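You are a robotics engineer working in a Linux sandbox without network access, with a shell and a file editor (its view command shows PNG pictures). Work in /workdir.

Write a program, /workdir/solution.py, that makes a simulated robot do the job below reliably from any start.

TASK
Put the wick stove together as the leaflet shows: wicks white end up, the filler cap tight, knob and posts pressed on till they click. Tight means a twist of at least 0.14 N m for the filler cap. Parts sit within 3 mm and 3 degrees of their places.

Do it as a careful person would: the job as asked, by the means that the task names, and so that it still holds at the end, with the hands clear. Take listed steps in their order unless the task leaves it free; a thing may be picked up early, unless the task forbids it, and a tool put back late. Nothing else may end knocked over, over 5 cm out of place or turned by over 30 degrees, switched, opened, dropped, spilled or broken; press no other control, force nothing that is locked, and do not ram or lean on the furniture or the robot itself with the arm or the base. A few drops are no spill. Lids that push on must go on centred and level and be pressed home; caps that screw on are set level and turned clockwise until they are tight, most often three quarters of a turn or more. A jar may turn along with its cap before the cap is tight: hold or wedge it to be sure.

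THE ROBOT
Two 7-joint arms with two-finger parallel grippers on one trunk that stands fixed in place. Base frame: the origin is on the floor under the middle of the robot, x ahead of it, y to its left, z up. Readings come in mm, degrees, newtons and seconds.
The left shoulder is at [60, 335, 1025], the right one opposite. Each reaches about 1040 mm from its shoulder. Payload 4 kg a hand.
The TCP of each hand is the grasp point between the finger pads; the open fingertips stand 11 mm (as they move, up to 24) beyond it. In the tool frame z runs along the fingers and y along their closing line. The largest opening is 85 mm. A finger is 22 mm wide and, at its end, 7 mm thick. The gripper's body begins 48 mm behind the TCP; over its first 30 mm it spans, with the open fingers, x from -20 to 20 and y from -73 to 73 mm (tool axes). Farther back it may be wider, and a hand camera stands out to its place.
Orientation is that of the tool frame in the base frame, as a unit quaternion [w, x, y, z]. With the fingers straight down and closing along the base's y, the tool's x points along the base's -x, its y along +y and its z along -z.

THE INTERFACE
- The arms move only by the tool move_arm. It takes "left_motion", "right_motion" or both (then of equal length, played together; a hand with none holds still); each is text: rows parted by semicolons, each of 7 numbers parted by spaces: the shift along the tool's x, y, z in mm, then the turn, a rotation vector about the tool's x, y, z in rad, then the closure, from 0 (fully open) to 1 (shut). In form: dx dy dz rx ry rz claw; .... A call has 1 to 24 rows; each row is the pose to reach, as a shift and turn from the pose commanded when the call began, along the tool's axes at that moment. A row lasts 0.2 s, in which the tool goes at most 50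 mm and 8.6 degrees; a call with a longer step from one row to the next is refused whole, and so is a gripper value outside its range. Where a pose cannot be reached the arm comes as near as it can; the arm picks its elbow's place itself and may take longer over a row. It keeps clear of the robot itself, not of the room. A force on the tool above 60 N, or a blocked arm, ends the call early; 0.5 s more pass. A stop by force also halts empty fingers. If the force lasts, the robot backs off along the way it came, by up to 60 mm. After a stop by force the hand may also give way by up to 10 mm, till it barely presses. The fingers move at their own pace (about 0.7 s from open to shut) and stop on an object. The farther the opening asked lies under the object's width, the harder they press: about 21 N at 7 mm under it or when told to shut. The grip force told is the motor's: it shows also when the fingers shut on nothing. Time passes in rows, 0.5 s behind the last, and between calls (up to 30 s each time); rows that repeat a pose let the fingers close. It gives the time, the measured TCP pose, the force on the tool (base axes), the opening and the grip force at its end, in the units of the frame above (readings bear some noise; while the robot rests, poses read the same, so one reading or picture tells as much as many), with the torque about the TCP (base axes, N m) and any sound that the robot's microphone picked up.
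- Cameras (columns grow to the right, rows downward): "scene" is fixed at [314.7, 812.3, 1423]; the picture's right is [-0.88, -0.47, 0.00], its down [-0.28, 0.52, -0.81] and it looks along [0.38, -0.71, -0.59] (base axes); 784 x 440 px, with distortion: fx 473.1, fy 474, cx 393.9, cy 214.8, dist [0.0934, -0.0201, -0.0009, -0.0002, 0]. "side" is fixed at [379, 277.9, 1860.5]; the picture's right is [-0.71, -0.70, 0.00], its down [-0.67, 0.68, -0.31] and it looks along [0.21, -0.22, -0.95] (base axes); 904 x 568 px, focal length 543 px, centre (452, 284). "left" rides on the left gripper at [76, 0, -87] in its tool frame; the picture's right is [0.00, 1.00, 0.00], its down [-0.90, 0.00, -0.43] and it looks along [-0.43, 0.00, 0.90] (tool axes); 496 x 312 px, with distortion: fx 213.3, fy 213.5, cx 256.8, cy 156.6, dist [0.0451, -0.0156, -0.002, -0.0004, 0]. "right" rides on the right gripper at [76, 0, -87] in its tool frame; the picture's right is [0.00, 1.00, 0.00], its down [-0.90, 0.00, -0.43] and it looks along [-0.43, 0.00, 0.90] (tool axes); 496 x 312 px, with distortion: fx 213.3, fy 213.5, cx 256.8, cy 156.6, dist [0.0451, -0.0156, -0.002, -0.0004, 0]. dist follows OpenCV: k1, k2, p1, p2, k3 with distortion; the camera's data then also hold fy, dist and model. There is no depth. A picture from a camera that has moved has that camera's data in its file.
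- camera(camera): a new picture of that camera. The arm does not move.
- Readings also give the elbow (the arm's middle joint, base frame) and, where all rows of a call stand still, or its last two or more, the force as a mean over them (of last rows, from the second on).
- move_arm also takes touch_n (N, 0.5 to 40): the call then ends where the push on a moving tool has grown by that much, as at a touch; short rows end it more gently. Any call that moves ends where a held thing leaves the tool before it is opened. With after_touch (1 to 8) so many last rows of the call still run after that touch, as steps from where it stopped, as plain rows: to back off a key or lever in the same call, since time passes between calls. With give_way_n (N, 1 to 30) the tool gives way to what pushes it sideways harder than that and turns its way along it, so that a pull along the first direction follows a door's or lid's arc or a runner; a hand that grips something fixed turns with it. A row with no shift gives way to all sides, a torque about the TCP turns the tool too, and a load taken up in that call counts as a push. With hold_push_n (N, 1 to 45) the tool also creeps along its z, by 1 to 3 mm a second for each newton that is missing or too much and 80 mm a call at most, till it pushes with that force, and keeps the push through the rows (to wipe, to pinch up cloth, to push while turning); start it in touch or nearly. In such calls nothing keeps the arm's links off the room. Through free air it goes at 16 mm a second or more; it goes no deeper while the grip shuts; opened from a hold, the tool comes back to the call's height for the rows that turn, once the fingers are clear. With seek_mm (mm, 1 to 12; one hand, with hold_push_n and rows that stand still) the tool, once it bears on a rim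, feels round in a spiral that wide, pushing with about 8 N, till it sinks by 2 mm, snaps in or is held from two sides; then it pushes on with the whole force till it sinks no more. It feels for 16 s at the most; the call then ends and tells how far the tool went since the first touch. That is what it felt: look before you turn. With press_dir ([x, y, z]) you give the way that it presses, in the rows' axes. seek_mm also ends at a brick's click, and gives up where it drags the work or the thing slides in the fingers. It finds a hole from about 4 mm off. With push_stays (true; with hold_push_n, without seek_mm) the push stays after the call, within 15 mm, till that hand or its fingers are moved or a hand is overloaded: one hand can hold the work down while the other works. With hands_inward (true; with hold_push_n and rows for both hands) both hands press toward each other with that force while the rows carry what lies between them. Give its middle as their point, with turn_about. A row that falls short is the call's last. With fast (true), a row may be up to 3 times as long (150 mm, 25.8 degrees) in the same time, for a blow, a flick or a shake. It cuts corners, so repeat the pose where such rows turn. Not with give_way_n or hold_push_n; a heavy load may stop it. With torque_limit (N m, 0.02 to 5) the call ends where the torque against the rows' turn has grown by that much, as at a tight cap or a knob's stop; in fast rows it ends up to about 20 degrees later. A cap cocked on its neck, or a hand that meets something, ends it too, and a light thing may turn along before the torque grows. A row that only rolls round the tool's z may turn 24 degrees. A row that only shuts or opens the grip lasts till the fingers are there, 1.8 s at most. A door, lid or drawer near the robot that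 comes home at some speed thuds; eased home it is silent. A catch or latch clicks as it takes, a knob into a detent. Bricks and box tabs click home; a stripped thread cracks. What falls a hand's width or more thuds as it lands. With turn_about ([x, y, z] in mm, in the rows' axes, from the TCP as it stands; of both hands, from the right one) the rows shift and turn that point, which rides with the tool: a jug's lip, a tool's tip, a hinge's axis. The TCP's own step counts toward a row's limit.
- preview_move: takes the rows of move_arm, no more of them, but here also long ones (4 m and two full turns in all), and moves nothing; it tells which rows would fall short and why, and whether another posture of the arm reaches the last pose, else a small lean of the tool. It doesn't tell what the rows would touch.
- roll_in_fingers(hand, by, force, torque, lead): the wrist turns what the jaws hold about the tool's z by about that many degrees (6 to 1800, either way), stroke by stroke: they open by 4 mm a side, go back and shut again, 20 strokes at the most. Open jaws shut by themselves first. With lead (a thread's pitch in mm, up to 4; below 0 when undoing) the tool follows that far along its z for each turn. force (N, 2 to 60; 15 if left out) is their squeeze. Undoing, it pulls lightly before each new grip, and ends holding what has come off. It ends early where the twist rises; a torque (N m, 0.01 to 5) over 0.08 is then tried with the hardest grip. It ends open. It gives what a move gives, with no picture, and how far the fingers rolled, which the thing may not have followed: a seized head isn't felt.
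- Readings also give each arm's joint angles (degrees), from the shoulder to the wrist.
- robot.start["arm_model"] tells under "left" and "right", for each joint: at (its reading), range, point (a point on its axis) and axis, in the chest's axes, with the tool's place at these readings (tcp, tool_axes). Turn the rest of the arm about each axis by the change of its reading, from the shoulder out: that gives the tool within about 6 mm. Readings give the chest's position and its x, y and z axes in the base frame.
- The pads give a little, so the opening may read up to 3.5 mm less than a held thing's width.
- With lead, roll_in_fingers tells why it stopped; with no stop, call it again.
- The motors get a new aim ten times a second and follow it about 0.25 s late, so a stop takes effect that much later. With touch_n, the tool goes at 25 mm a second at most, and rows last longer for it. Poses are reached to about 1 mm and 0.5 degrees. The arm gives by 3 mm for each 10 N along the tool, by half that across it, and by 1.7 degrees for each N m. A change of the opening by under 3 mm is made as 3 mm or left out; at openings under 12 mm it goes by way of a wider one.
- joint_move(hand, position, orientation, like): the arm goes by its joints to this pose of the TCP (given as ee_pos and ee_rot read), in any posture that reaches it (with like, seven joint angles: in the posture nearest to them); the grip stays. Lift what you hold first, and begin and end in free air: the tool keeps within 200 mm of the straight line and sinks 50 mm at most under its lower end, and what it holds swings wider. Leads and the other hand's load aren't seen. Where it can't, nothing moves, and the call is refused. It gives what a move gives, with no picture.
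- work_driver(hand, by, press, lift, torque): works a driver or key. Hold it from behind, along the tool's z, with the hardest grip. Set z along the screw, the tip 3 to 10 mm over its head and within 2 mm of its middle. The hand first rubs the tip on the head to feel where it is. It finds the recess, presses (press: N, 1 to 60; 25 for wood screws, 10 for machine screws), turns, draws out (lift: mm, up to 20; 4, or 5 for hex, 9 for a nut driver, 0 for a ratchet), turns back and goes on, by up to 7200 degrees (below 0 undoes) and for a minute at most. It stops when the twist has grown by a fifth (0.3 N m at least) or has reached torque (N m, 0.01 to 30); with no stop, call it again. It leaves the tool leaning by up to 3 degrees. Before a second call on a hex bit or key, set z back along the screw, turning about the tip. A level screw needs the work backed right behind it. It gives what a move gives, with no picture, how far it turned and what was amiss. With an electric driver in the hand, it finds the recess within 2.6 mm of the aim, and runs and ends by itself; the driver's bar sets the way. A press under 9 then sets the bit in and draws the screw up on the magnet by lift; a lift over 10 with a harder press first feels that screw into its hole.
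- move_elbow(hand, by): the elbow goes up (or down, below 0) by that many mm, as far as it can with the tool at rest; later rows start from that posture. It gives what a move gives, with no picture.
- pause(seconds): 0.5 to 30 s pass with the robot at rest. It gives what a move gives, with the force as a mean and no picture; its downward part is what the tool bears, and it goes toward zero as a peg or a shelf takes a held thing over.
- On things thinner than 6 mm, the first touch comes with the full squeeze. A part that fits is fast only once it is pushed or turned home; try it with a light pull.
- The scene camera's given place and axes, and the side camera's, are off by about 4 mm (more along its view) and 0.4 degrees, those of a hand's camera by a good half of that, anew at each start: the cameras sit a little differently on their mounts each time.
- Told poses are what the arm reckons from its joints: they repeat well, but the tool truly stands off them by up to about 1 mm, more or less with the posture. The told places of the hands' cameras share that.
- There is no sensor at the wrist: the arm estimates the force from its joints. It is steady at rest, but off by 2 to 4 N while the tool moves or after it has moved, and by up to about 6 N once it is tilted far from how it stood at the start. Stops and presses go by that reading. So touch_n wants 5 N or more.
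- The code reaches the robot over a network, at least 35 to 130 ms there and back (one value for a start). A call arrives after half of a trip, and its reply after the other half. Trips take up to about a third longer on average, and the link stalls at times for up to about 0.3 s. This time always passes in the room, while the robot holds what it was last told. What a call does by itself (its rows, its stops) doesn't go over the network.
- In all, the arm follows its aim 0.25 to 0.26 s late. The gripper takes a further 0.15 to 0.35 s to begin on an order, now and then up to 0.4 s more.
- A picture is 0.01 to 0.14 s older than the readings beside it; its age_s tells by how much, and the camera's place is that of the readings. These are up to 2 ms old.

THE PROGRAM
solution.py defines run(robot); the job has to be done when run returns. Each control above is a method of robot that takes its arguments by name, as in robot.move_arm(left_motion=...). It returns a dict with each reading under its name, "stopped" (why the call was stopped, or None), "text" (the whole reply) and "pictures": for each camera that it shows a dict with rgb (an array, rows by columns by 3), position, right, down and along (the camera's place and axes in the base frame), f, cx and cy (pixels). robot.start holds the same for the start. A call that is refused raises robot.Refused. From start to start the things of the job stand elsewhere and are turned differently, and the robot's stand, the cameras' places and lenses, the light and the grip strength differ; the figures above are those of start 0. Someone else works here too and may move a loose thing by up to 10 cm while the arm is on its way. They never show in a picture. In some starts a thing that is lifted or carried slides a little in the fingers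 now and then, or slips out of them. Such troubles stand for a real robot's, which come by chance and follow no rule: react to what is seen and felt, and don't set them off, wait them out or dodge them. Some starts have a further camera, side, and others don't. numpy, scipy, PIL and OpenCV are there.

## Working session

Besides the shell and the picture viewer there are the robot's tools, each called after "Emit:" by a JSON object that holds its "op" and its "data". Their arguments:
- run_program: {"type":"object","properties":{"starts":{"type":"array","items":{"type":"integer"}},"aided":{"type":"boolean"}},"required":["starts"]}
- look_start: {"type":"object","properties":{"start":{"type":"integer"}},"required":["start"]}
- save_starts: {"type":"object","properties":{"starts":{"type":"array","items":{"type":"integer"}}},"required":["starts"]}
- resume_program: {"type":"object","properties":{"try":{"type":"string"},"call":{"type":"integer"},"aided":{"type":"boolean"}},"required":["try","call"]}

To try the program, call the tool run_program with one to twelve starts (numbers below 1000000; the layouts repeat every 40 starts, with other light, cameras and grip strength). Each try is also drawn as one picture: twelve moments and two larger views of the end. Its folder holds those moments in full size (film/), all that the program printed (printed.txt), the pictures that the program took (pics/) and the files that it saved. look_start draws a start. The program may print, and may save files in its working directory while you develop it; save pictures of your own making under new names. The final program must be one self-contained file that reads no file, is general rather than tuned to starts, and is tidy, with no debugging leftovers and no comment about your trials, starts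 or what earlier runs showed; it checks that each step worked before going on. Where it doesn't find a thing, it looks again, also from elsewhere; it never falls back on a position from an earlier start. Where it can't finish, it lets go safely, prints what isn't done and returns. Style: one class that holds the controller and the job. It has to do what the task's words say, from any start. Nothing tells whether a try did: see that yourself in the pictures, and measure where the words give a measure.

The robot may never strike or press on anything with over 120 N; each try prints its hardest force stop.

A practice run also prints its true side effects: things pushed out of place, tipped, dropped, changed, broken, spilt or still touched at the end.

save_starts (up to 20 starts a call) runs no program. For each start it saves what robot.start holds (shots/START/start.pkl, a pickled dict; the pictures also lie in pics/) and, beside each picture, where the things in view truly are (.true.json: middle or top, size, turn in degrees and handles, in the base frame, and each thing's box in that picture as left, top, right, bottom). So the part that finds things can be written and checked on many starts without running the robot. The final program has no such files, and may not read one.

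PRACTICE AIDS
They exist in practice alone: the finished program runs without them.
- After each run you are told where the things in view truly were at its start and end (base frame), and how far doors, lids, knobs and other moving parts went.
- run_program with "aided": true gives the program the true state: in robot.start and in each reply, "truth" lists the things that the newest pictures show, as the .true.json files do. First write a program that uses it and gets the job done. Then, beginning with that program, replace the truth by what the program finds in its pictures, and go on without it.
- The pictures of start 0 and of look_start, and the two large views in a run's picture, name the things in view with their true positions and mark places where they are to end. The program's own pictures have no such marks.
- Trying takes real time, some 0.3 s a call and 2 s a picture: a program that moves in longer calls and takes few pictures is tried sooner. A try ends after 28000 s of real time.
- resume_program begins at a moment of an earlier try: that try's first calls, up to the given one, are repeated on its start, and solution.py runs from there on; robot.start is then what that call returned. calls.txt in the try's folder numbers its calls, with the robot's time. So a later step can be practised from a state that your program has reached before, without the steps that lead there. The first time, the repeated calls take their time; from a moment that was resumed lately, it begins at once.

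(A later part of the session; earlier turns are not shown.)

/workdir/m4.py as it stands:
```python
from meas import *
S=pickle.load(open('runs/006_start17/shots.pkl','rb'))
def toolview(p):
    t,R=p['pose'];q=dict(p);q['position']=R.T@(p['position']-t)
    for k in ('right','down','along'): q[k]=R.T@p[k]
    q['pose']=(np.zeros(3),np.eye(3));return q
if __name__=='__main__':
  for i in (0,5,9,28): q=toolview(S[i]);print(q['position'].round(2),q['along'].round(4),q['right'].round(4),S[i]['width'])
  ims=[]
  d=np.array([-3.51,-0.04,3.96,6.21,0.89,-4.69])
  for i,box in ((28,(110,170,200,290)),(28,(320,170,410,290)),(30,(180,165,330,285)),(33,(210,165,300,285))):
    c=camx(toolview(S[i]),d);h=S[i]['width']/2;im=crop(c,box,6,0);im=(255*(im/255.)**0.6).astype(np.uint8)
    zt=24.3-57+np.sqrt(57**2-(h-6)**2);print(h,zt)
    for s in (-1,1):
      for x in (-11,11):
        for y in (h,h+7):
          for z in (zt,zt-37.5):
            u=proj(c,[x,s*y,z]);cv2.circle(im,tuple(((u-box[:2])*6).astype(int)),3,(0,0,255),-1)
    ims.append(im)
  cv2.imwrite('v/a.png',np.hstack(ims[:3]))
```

View /workdir/v/a.png

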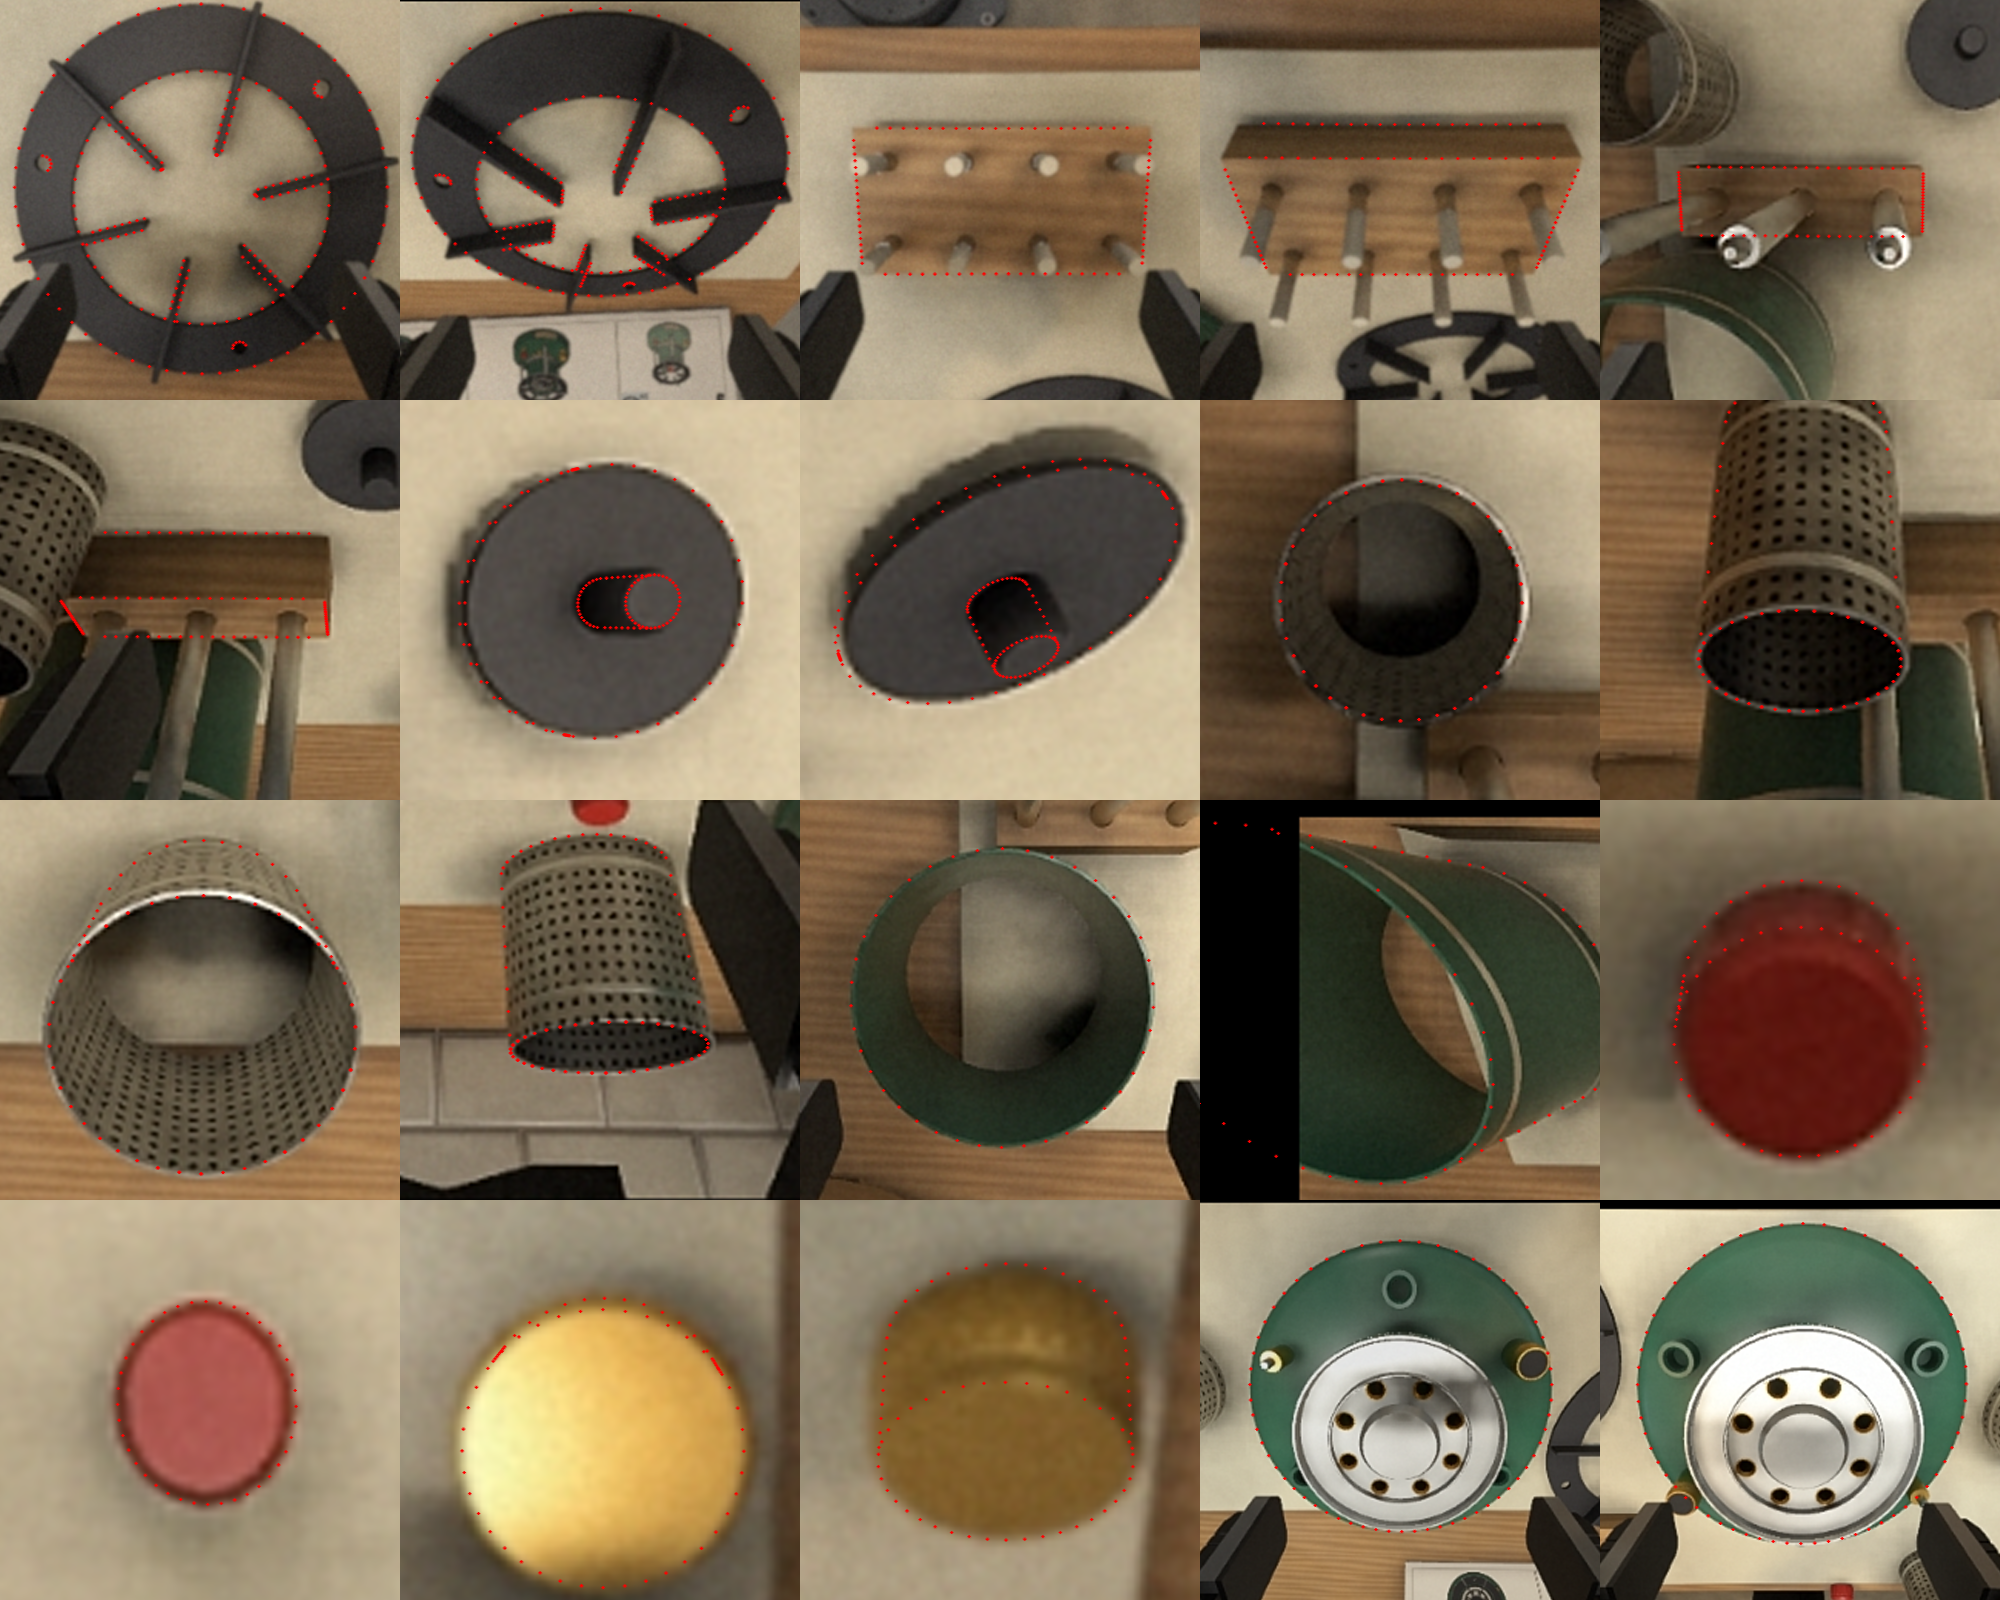

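```bash
cd /workdir; ls; cat base.py; cat solution.py; cat t2.py t3.py geo.py mont.py
```

```text
base.py
cal0.pkl
cal10.pkl
cal17.pkl
geo.py
m1.py
m2.py
m3.py
m4.py
m5.py
m6.py
m7.py
m8.py
meas.py
mont.py
pics
runs
shots
solution.py
start0
stove17.pkl
t1.py
t2.py
t3.py
v
import numpy as np, cv2, pickle, time
from scipy.spatial.transform import Rotation as Rot
def q2R(q): return Rot.from_quat([q[1],q[2],q[3],q[0]]).as_matrix()
def R2q(R):
    q=Rot.from_matrix(R).as_quat(); return [q[3],q[0],q[1],q[2]]
def rv(v): return Rot.from_rotvec(v).as_matrix()
DOWN=np.diag([-1.,1,-1])
def down(yaw=0,pitch=0):
    # pitch>0: fingers lean toward +x of the yawed frame
    return rv([0,0,np.radians(yaw)])@rv([0,-np.radians(pitch),0])@DOWN
class B:
    def __init__(s,robot):
        s.r=robot; s.last=robot.start; s.cmd={}; s.claw={'left':0,'right':0}; s.shots=[]
        for h in ('left','right'): s.cmd[h]=s.pose(h)
    def pose(s,h): return np.array(s.last[h+'_ee_pos'],float),q2R(s.last[h+'_ee_rot'])
    def go(s,h,p=None,R=None,claw=None,step=45,hold=0,**kw):
        p0,R0=s.cmd[h]; p=p0 if p is None else np.array(p,float); R=R0 if R is None else R
        if claw is not None: s.claw[h]=claw
        w=Rot.from_matrix(R0.T@R).as_rotvec(); d=R0.T@(p-p0)
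        n=int(max(1,np.ceil(np.linalg.norm(d)/step),np.ceil(np.linalg.norm(w)/np.radians(8))))
        if n+hold>24:
            s.go(h,(p+p0)/2,R0@rv(w/2),step=step,**kw); return s.go(h,p,R,step=step,hold=hold,**kw)
        rows=';'.join(' '.join(f'{v:.5f}' for v in [*(d*min(i,n)/n),*(w*min(i,n)/n),s.claw[h]]) for i in range(1,n+1+hold))
        s.last=s.r.move_arm(**{h+'_motion':rows},**kw)
        s.cmd[h]=(p,R)
        q,Q=s.pose(h)
        print(h,'t',s.last['t'],'go',p.round(1),'err',(q-p).round(1),np.degrees(Rot.from_matrix(R.T@Q).as_rotvec()).round(1),'F',s.last[h+'_contact_force'],'M',s.last[h+'_moment'],'w',s.last[h+'_grip_width'],s.last[h+'_finger_force'],'J',s.last[h+'_joint angles'],s.last['stopped'],list(s.last.get('pictures',{})))
        if s.last['stopped'] or np.linalg.norm(q-p)>2: s.cmd[h]=(q,Q); print('   SHORT',s.last['text'][-300:])
        return s.last
    def shot(s,c,tag=''):
        r=s.r.camera(camera=c); p=dict(r['pictures'][c]); p['tag']=tag; p['cam']=c
        if c in s.cmd: p['pose']=s.pose(c); p['width']=s.last[c+'_grip_width']
        p['truth']=r.get('truth')
        s.shots.append(p); return p
    def save(s,name='shots.pkl'): pickle.dump(s.shots,open(name,'wb'))
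    def jm(s,h,p,R,**k):
        try: s.last=s.r.joint_move(hand=h,position=list(map(float,p)),orientation=list(map(float,R2q(R))),**k)
        except s.r.Refused as e: print('REFUSED',e); return
        s.cmd[h]=(np.array(p,float),R); q,Q=s.pose(h)
        print(h,'t',s.last['t'],'jm',np.round(p,1),'err',(q-p).round(1),np.degrees(Rot.from_matrix(R.T@Q).as_rotvec()).round(1),'J',s.last[h+'_joint angles'],s.last['stopped'])
    def view(s,h,target,dist,yaw=0,tilt=0,tag=''):
        # camera axis leans by tilt from straight down, toward yaw
        R=down(yaw,tilt-25.5); along=R@np.array([-0.4304,0,0.9027])
        cam=np.array(target)-along*dist
        s.go(h,cam-R@np.array([76,0,-87.]),R)
        return s.shot(h,tag)
import numpy as np, cv2, pickle, time
from scipy.spatial.transform import Rotation as Rot
def q2R(q): return Rot.from_quat([q[1],q[2],q[3],q[0]]).as_matrix()
def R2q(R):
    q=Rot.from_matrix(R).as_quat(); return [q[3],q[0],q[1],q[2]]
def rv(v): return Rot.from_rotvec(v).as_matrix()
DOWN=np.diag([-1.,1,-1])
def down(yaw=0,pitch=0):
    # pitch>0: fingers lean toward +x of the yawed frame
    return rv([0,0,np.radians(yaw)])@rv([0,-np.radians(pitch),0])@DOWN
class B:
    def __init__(s,robot):
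        s.r=robot; s.last=robot.start; s.cmd={}; s.claw={'left':0,'right':0}; s.shots=[]
        for h in ('left','right'): s.cmd[h]=s.pose(h)
    def pose(s,h): return np.array(s.last[h+'_ee_pos'],float),q2R(s.last[h+'_ee_rot'])
    def go(s,h,p=None,R=None,claw=None,step=45,hold=0,**kw):
        p0,R0=s.cmd[h]; p=p0 if p is None else np.array(p,float); R=R0 if R is None else R
        if claw is not None: s.claw[h]=claw
        w=Rot.from_matrix(R0.T@R).as_rotvec(); d=R0.T@(p-p0)
        n=int(max(1,np.ceil(np.linalg.norm(d)/step),np.ceil(np.linalg.norm(w)/np.radians(8))))
        if n+hold>24:
            s.go(h,(p+p0)/2,R0@rv(w/2),step=step,**kw); return s.go(h,p,R,step=step,hold=hold,**kw)
        rows=';'.join(' '.join(f'{v:.5f}' for v in [*(d*min(i,n)/n),*(w*min(i,n)/n),s.claw[h]]) for i in range(1,n+1+hold))
        s.last=s.r.move_arm(**{h+'_motion':rows},**kw)
        s.cmd[h]=(p,R)
        q,Q=s.pose(h)
        print(h,'t',s.last['t'],'go',p.round(1),'err',(q-p).round(1),np.degrees(Rot.from_matrix(R.T@Q).as_rotvec()).round(1),'F',s.last[h+'_contact_force'],'M',s.last[h+'_moment'],'w',s.last[h+'_grip_width'],s.last[h+'_finger_force'],'J',s.last[h+'_joint angles'],s.last['stopped'],list(s.last.get('pictures',{})))
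        if s.last['stopped'] or np.linalg.norm(q-p)>2: s.cmd[h]=(q,Q); print('   SHORT',s.last['text'][-300:])
        return s.last
    def shot(s,c,tag=''):
        r=s.r.camera(camera=c); p=dict(r['pictures'][c]); p['tag']=tag; p['cam']=c
        if c in s.cmd: p['pose']=s.pose(c); p['width']=s.last[c+'_grip_width']
        p['truth']=r.get('truth')
        s.shots.append(p); return p
    def save(s,name='shots.pkl'): pickle.dump(s.shots,open(name,'wb'))
    def jm(s,h,p,R,**k):
        try: s.last=s.r.joint_move(hand=h,position=list(map(float,p)),orientation=list(map(float,R2q(R))),**k)
        except s.r.Refused as e: print('REFUSED',e); return
        s.cmd[h]=(np.array(p,float),R); q,Q=s.pose(h)
        print(h,'t',s.last['t'],'jm',np.round(p,1),'err',(q-p).round(1),np.degrees(Rot.from_matrix(R.T@Q).as_rotvec()).round(1),'J',s.last[h+'_joint angles'],s.last['stopped'])
    def view(s,h,target,dist,yaw=0,tilt=0,tag=''):
        # camera axis leans by tilt from straight down, toward yaw
        R=down(yaw,tilt-25.5); along=R@np.array([-0.4304,0,0.9027])
        cam=np.array(target)-along*dist
        s.go(h,cam-R@np.array([76,0,-87.]),R)
        return s.shot(h,tag)
def run(robot):
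    b=B(robot)
    O=np.array([562,-17,850.])
    park={'left':[380,380,1100],'right':[380,-380,1100]}
    for h,o in (('left','right'),('right','left')):
        b.go(o,park[o],down(0) if h=='left' else down(180))
        b.go(h,[480,0,1050])
        for yaw,tilt,d in ((0,25,220),(0,45,200),(0,10,170),(45,35,190),(90,25,220),(90,10,170),(135,20,200),(180,25,200),(180,10,170),(180,0,170),(180,0,250),(225,20,200),(270,25,200),(270,10,170)):
            b.view(h,O,d,yaw,tilt,f'st {yaw} {tilt}')
        b.go(h,[480,0,1050],down(180))
    # fingers over the mat
    b.go('right',park['right'],down(180))
    b.go('left',[420,50,900],down(180))
    b.go('left',[420,50,800],down(180))
    for c in (0,0.3,0.6,0.8,0.9,1):
        b.go('left',claw=c,hold=4); b.shot('left',f'claw {c}')
    b.go('left',[420,50,740],touch_n=5)
    print(b.last['text'])
    b.go('left',[420,50,900])
    # hand seen from the other
    b.go('left',[520,160,1000],down(180),claw=0)
    R=np.array([[0,0,1],[1,0,0],[0,1,0.]]).T   # tool x up, z along +y
    R=rv([np.radians(25),0,0])@R
    b.go('right',[520,-200,1050],down(270))
    b.go('right',[520,-60,1050],R); b.shot('right','hand')
    for c in (0.6,0.85,1):
        b.go('left',claw=c,hold=4); b.shot('right',f'hand {c}'); b.shots[-1]['other']=b.pose('left')
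    for c in (1,0.85,0.6,0):
        b.go('left',R=down(90),claw=c,hold=4); b.shot('right',f'hand {c}'); b.shots[-1]['other']=b.pose('left'); b.shots[-1]['width']=b.last['left_grip_width']
    b.save()
import pickle,json,numpy as np,cv2
def truth(s):
    d=pickle.load(open(f'shots/{s}/start.pkl','rb'))
    things={}
    for c in d['pictures']:
        for t in json.load(open(f'shots/{s}/pics/000_{c}.true.json'))['things']:
            things[(t['name'],tuple(t['centre']))]=t
    return d,list(things.values())
if __name__=='__main__':
  for s in range(40):
    d,T=truth(s)
    w=[t for t in T if t['name']=='stove wick']
    o=np.mean([t['centre'] for t in w],0)[:2]-[-120,216]
    print(s,'side' in d['pictures'],o,' | '.join(f"{t['name'].split()[0][:3]}{t['name'].split()[1][:2]} {int(t['centre'][0]-o[0])},{int(t['centre'][1]-o[1])}"+(f" z{int(t['foot_top_z'][0])} T{t['tilt']}" if t['tilt'] or t['foot_top_z'][0]!=742 else '') for t in T if t['name'] not in('stove wick',)))
import pickle,json,numpy as np,cv2,sys
from t2 import truth
def proj(p,X):
    X=np.asarray(X,float)-p['position']
    x=X@p['right'];y=X@p['down'];z=X@p['along']
    x=x/z;y=y/z
    if 'dist' in p:
        k1,k2,p1,p2,k3=p['dist'];r2=x*x+y*y;k=1+k1*r2+k2*r2*r2+k3*r2**3
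        x,y=x*k+2*p1*x*y+p2*(r2+2*x*x),y*k+p1*(r2+2*y*y)+2*p2*x*y
    return np.stack([p['f']*x+p['cx'],p.get('fy',p['f'])*y+p['cy']],-1)
if __name__=='__main__':
  tiles=[]
  for s in range(40):
    d,T=truth(s)
    for t in T:
        if t['tilt'] or t['foot_top_z'][0]!=742:
            row=[]
            for c in ['scene','side']:
                p=d['pictures'][c]; u=proj(p,t['centre']); dist=np.linalg.norm(p['position']-t['centre'])
                w=max(max(t['size'])*1.6,90)*p['f']/dist
                M=np.array([[160/w,0,80-u[0]*160/w],[0,160/w,80-u[1]*160/w]])
                row.append(cv2.warpAffine(p['rgb'][:,:,::-1],M,(160,160),flags=cv2.INTER_CUBIC))
            im=np.hstack(row).copy(); cv2.putText(im,f"{s} {t['name']} T{t['tilt']}",(2,12),0,0.45,(0,255,255),1)
            tiles.append(im)
  while len(tiles)%5: tiles.append(tiles[0]*0)
  print(len(tiles))
  cv2.imwrite('v/a.png',np.vstack([np.hstack(tiles[i:i+5]) for i in range(0,len(tiles),5)]))
import numpy as np,cv2,pickle
from t3 import proj
def ray(p,uv):
    K=np.array([[p['f'],0,p['cx']],[0,p.get('fy',p['f']),p['cy']],[0,0,1]])
    x=cv2.undistortPoints(np.array(uv,float).reshape(-1,1,2),K,np.array(p.get('dist',[0.]*5)))[:,0]
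    d=x[:,:1]*p['right']+x[:,1:]*p['down']+p['along']; return d/np.linalg.norm(d,axis=1)[:,None]
def tri(obs):
    A=np.zeros((3,3));b=np.zeros(3)
    for p,uv in obs:
        d=ray(p,uv)[0];M=np.eye(3)-np.outer(d,d);A+=M;b+=M@p['position']
    X=np.linalg.solve(A,b); return X.round(1),[np.round(proj(p,X)-uv,1).tolist() for p,uv in obs]
def crop(p,box,sc,grid=20):
    x0,y0,x1,y1=box
    M=np.array([[sc,0,-x0*sc],[0,sc,-y0*sc]],float)
    im=cv2.warpAffine(p['rgb'][:,:,::-1],M,(int((x1-x0)*sc),int((y1-y0)*sc)),flags=cv2.INTER_CUBIC)
    if grid:
      for x in range(-(-x0//grid)*grid,x1,grid): cv2.line(im,(int((x-x0)*sc),0),(int((x-x0)*sc),8),(255,0,0)); cv2.putText(im,str(x),(int((x-x0)*sc)-10,20),0,0.35,(255,0,0))
      for y in range(-(-y0//grid)*grid,y1,grid): cv2.line(im,(0,int((y-y0)*sc)),(8,int((y-y0)*sc)),(255,0,0)); cv2.putText(im,str(y),(10,int((y-y0)*sc)+4),0,0.35,(255,0,0))
    return im
import sys,cv2,numpy as np,pickle
def mont(ims,cols,sc=1,out='v/a.png'):
    ims=[cv2.resize(i,None,fx=sc,fy=sc,interpolation=cv2.INTER_CUBIC) for i in ims]
    h=max(i.shape[0] for i in ims);w=max(i.shape[1] for i in ims)
    ims=[cv2.copyMakeBorder(i,0,h-i.shape[0],0,w-i.shape[1],0) for i in ims]
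    while len(ims)%cols: ims.append(ims[0]*0)
    cv2.imwrite(out,np.vstack([np.hstack(ims[i:i+cols]) for i in range(0,len(ims),cols)]))
if __name__=='__main__':
    S=pickle.load(open(sys.argv[1],'rb')); cols=int(sys.argv[2]); sc=float(sys.argv[3])
    idx=[int(a) for a in sys.argv[4:]] or range(len(S))
    ims=[]
    for i in idx:
        im=S[i]['rgb'][:,:,::-1].copy(); cv2.putText(im,f"{i} {S[i].get('tag','')}",(2,12),0,0.4,(0,255,255),1); ims.append(im)
    mont(ims,cols,sc)
```

```bash
cd /workdir; cat meas.py m3.py m5.py m6.py
```

```text
# measuring tool: free-form circles fitted over many views
from geo import *
from scipy.optimize import least_squares
from scipy.spatial.transform import Rotation as Rot
from scipy import ndimage as ndi
from mont import mont
def camx(p,d):
    if 'pose' not in p: return p
    R=p['pose'][1]; q=dict(p); Q=R@Rot.from_rotvec(d[3:]/1000).as_matrix()@R.T
    q['position']=p['position']+R@d[:3]
    for k in ('right','down','along'): q[k]=Q@p[k]
    return q
def search(img,u,n,rng,sig=0.7,pol=None):
    s=np.arange(-rng-3,rng+3.01,0.5); t=np.stack([-n[:,1],n[:,0]],1); acc=0
    for k in (-1,0,1):
        g=(u[:,None]+k*t[:,None]+s[None,:,None]*n[:,None]).astype(np.float32)
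        acc=acc+cv2.remap(img,g[...,0],g[...,1],cv2.INTER_CUBIC,borderMode=cv2.BORDER_REPLICATE)/3
    d=ndi.gaussian_filter1d(acc,sig*2,axis=1,order=1)*2
    m=np.linalg.norm(d,axis=2) if pol is None else np.maximum(0,d.sum(2)*pol/1.7)
    pk=np.zeros_like(m); pk[:,1:-1]=m[:,1:-1]*((m[:,1:-1]>=m[:,:-2])&(m[:,1:-1]>m[:,2:]))
    pk=pk*(np.abs(s)<=rng)*np.exp(-0.5*(s/rng)**2)
    i=np.clip(pk.argmax(1),1,len(s)-2); r=np.arange(len(u))
    a,b,c=m[r,i-1],m[r,i],m[r,i+1]
    return s[i]+0.25*(a-c)/np.minimum(a-2*b+c,-1e-6),pk[r,i]
def circ(x,y,z,r,n):
    a=np.arange(n)*2*np.pi/n; o=np.stack([np.cos(a),np.sin(a),0*a],1)
    return np.array([x,y,z])+r*o,np.stack([-o[:,1],o[:,0],0*a],1),o
def fit(views,P,curves,free,vis=None,ranges=(3,2,1.5,1.2,1.2),cam=None,fixcam=False,quiet=False,viewdep=False):
    """curves(P,campos)->list of (X,T,mask)"""
    imgs=[v['rgb'].astype(np.float32) for v in views]
    cam=np.zeros(6) if cam is None else np.array(cam,float)
    def unpack(x): return {**P,**dict(zip(free,x[6:]))},(cam if fixcam else x[:6])
    x=np.r_[cam,[P[k] for k in free]]; x0=x.copy()
    def cat(Q,v,vis=True):
        c=curves(Q,v["position"] if vis else None); return [np.concatenate([k[j] for k in c]) for j in range(3)]
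    for rng in ranges:
        obs=[];Q,d=unpack(x)
        for v,im in zip(views,imgs):
            c=camx(v,d);X,T,ok=cat(Q,c);u=proj(c,X);t=proj(c,X+0.1*T)-u;t/=np.linalg.norm(t,axis=1)[:,None]+1e-12
            n=np.stack([t[:,1],-t[:,0]],1)
            ok=ok&(u[:,0]>4)&(u[:,0]<im.shape[1]-4)&(u[:,1]>4)&(u[:,1]<im.shape[0]-4)
            if 'pose' in v: ok&=~((u[:,1]>185)&(np.abs(u[:,0]-256)>65))&(u[:,1]<285)
            o,m=search(im,u,n,rng);ok&=m>4
            obs.append((ok,u+o[:,None]*n,n))
        def res(x):
            Q,d=unpack(x);r=[x[:6]/2,(x[6:]-x0[6:])/5];XX=None if viewdep else cat(Q,views[0],False)[0]
            for v,(ok,e,n) in zip(views,obs):
                c=camx(v,d);r.append(((proj(c,cat(Q,c)[0] if viewdep else XX)-e)*n).sum(1)[ok])
            return np.concatenate(r)
        s=least_squares(res,x,loss='cauchy',f_scale=0.4,max_nfev=8);x=s.x
    Q,d=unpack(x)
    if not quiet: print('cam',d.round(2),'med',np.median(np.abs(s.fun)).round(3),len(s.fun),{k:round(float(Q[k]),2) for k in free})
    return Q,d
def draw(v,d,Q,curves,sc=4,half=100,c0=None):
    c=camx(v,d);C=curves(Q,c['position']);U=np.concatenate([proj(c,k[0][k[2]]) for k in C])
    m=U.mean(0).astype(int) if c0 is None else proj(c,c0).astype(int)
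    im=crop(v,(m[0]-half,m[1]-half,m[0]+half,m[1]+half),sc,0)
    for u in U: cv2.circle(im,tuple(((u-m+half)*sc*16).astype(int)),16,(0,0,255),-1,cv2.LINE_AA,4)
    return im
def occl(X,cam,solids):
    if cam is None: return np.ones(len(X),bool)
    ok=np.ones(len(X),bool);D=cam-X
    for x,y,ri,ro,z0,z1 in solids:
        with np.errstate(all='ignore'):
            ta,tb=(z0+.3-X[:,2])/D[:,2],(z1-.3-X[:,2])/D[:,2];lo=np.maximum(np.minimum(ta,tb),0);hi=np.minimum(np.maximum(ta,tb),1)
        p=X[:,:2]-[x,y];d=D[:,:2]
        tc=np.clip(-(p*d).sum(1)/(d*d).sum(1),lo,hi)
        f=lambda t:np.linalg.norm(p+t[:,None]*d,axis=1)
        ok&=~((lo<hi)&(f(tc)<ro-.3)&(np.maximum(f(lo),f(hi))>ri+.3))
    return ok
from meas import *
S=pickle.load(open('runs/006_start17/shots.pkl','rb'))
P=dict(x=563.1,y=-21,yaw=0.28,zrim=857.7,Rrim=67.7,Rrimi=65.7,Rfl=64.5,zfl=849.7,Rh=37.9,rh=5.7,zb=857.5,rb=25.5,rb0=26.5,zs=854.7,rs=46,rs0=46.8,rsi=45,sr=90,sz=820.6,sro=10.3,sri=7.7,nx=-48,ny=83,nz=839,nr=8.4,nro=10,px=-48,py=-83,pz=840,pr=3,qz=830.8,qr=6.6)
def curves(P,cam):
    x,y=P['x'],P['y'];w=np.radians(P['yaw']);C=[]
    loc=lambda a,b:(x+a*np.cos(w)-b*np.sin(w),y+a*np.sin(w)+b*np.cos(w))
    pol=lambda r,a:loc(r*np.cos(np.radians(a)),r*np.sin(np.radians(a)))
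    for z,r in (('zrim','Rrim'),('zrim','Rrimi'),('zfl','Rfl'),('zb','rb'),('zfl','rb0'),('zs','rs'),('zfl','rs0'),('zfl','rsi')): C.append(circ(x,y,P[z],P[r],50))
    for k in range(8): C.append(circ(*pol(P['Rh'],22.5+45*k),P['zfl'],P['rh'],14))
    for k in range(3):
        C.append(circ(*pol(P['sr'],60+120*k),P['sz'],P['sro'],20));C.append(circ(*pol(P['sr'],60+120*k),P['sz'],P['sri'],16))
    C.append(circ(*loc(P['nx'],P['ny']),P['nz'],P['nr'],24));C.append(circ(*loc(P['nx'],P['ny']),P['nz'],P['nro'],24))
    C.append(circ(*loc(P['px'],P['py']),P['pz'],P['pr'],10));C.append(circ(*loc(P['px'],P['py']),P['qz'],P['qr'],16))
    sol=[(x,y,0,P['Rrim'],P['zfl']-3,P['zfl']),(x,y,P['Rrimi'],P['Rrim'],P['zfl'],P['zrim']),(x,y,0,P['rb'],P['zfl'],P['zb']),(x,y,P['rsi'],P['rs0'],P['zfl'],P['zs'])]
    return [(X,T,occl(X,cam,sol)) for X,T,o in C]
if __name__=='__main__':
    V=S[:14]
    Q,d=fit(V,P,curves,list(P),cam=[-3.55,-0.23,4.59,5.15,0.21,-4.44],ranges=(1.5,1.2,1,1))
    pickle.dump((Q,d),open('stove17.pkl','wb'))
    mont([draw(V[i],d,Q,curves,4.3,75,[563,-21,850]) for i in (1,3,13)]+[draw(V[i],d,Q,curves,10.7,30,c) for i,c in ((3,[515,62,835]),(3,[473,-21,820]),(1,[515,-104,835]))],3)
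    Q2,d2=fit([S[i] for i in (14,15,16,17,18,19,20,26,27)],Q,curves,['x','y','yaw'],ranges=(6,5,4,3,2,1.5,1.2))
from meas import *
from m4 import toolview
import m3
S=pickle.load(open('runs/006_start17/shots.pkl','rb'))
def seg(a,b,n=8):
    a,b=np.array(a,float),np.array(b,float);return a+np.linspace(0,1,n)[:,None]*(b-a),np.tile((b-a)/np.linalg.norm(b-a),(n,1))
def fing(h,rho=3,th=7.4,z0=10.7):
    zt=z0-44+np.sqrt(57.49**2-(h-5.7)**2);C=[]
    for s in (-1,1):
        C+=[seg([-11,s*h,zt-33],[-11,s*h,zt-6],14),seg([-7,s*h,zt],[7,s*h,zt],10),seg([11-rho*.25,s*(h+2),zt-rho*.33],[11-rho*.25,s*(h+th-1.5),zt-rho*.33],6),
            seg([11,s*(h+th),zt-5],[11,s*(h+th),zt-30],12),seg([11,s*(h+2),zt-37.5],[11,s*(h+th-1),zt-37.5],6)]
    return np.concatenate([c[0] for c in C]),np.concatenate([c[1] for c in C])
A=np.array([-np.sin(np.radians(25.5)),0,np.cos(np.radians(25.5))])
def tv(p):
    q=dict(p);q.update(position=np.array([75.7,0,-88.]),along=A,right=np.array([0,1.,0]),down=np.cross(A,[0,1.,0]),pose=(np.zeros(3),np.eye(3)));return q
if __name__=='__main__':
  V=[tv(S[i]) for i in (28,29,30,31)]
  x=np.array([-3.5,0,1,0,0,0,3,7.4])
  for rng in (4,3,2,1.5,1.2,1):
    obs=[]
    for v in V:
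        c=camx(v,x[:6]);X,T=fing(v['width']/2,*x[6:]);u=proj(c,X);t=proj(c,X+.1*T)-u;t/=np.linalg.norm(t,axis=1)[:,None];n=np.stack([t[:,1],-t[:,0]],1)
        o,m=search(v['rgb'].astype(np.float32),u,n,rng);obs.append((m>3,u+o[:,None]*n,n))
    def res(x): return np.concatenate([x[3:6]/4*.5]+[((proj(camx(v,x[:6]),fing(v['width']/2,*x[6:])[0])-e)*n).sum(1)[ok] for v,(ok,e,n) in zip(V,obs)])
    s=least_squares(res,x,loss='cauchy',f_scale=.4);x=s.x;print(x.round(2),np.median(np.abs(s.fun)))
  ims=[]
  for v,box in ((V[0],(110,170,200,290)),(V[0],(320,170,410,290)),(V[2],(180,165,330,285))):
    im=crop(v,box,6,0);im=(255*(im/255.)**0.6).astype(np.uint8)
    for u in proj(camx(v,x[:6]),fing(v['width']/2,*x[6:])[0]): cv2.circle(im,tuple(((u-box[:2])*6).round().astype(int)),2,(0,0,255),-1)
    ims.append(im)
  cv2.imwrite('v/a.png',np.hstack(ims))
  Q,d=pickle.load(open('stove17.pkl','rb'))
  def cv(P,cam): return [(X+[0,0,P['dz']],T,o) for X,T,o in m3.curves(P,None if cam is None else cam-[0,0,P['dz']])]
  for i in range(14):
    R,_=fit([S[i]],{**Q,'dz':0},cv,['x','y','yaw','dz'],cam=x[:6],fixcam=True,ranges=(4,3,2,1.2,1),quiet=True)
    print(S[i]['tag'],[round(float(R[k]),2) for k in ('x','y','dz','yaw')])
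from meas import *
from m5 import tv,fing
def calib(V):
    V=[tv(v) for v in V]
    x=np.zeros(6)
    for rng in (12,10,8,6,4,3,2,1.5,1.2,1):
        obs=[]
        for v in V:
            c=camx(v,x[:6]);X,T=fing(v['width']/2,5.5,6.5);u=proj(c,X);t=proj(c,X+.1*T)-u;t/=np.linalg.norm(t,axis=1)[:,None];n=np.stack([t[:,1],-t[:,0]],1)
            o,m=search(v['rgb'].astype(np.float32),u,n,rng);obs.append((m>3,u+o[:,None]*n,n))
        def res(x): return np.concatenate([x[3:6]/4*1]+[((proj(camx(v,x[:6]),fing(v['width']/2,5.5,6.5)[0])-e)*n).sum(1)[ok] for v,(ok,e,n) in zip(V,obs)])
        s=least_squares(res,x,loss='cauchy',f_scale=max(.4,rng/5));x=s.x
    return x,np.median(np.abs(s.fun))
def fixed(S,start):
    """views with calibrated cameras"""
    st=pickle.load(open(f'shots/{start}/start.pkl','rb'));out=[];D={}
    for h in ('left','right'):
        V=[v for v in S if v['cam']==h and v['width']>84]
        if not V: continue
        x,m=calib(V[:8]);told=np.median([v['pose'][1].T@(v['position']-v['pose'][0]) for v in V],0)
        print(h,x.round(2),m,told.round(2));x[:3]+=np.array([75.7,0,-88])-told;D[h]=x
    for v in S:
        q=camx(v,D[v['cam']]);out.append(q)
    return out
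if __name__=='__main__':
  for f,s in (('runs/006_start17/shots.pkl',17),('runs/005_start10/shots.pkl',10),('runs/004_start0/shots.pkl',0)):
    pickle.dump(fixed(pickle.load(open(f,'rb')),s),open(f'cal{s}.pkl','wb'))
```

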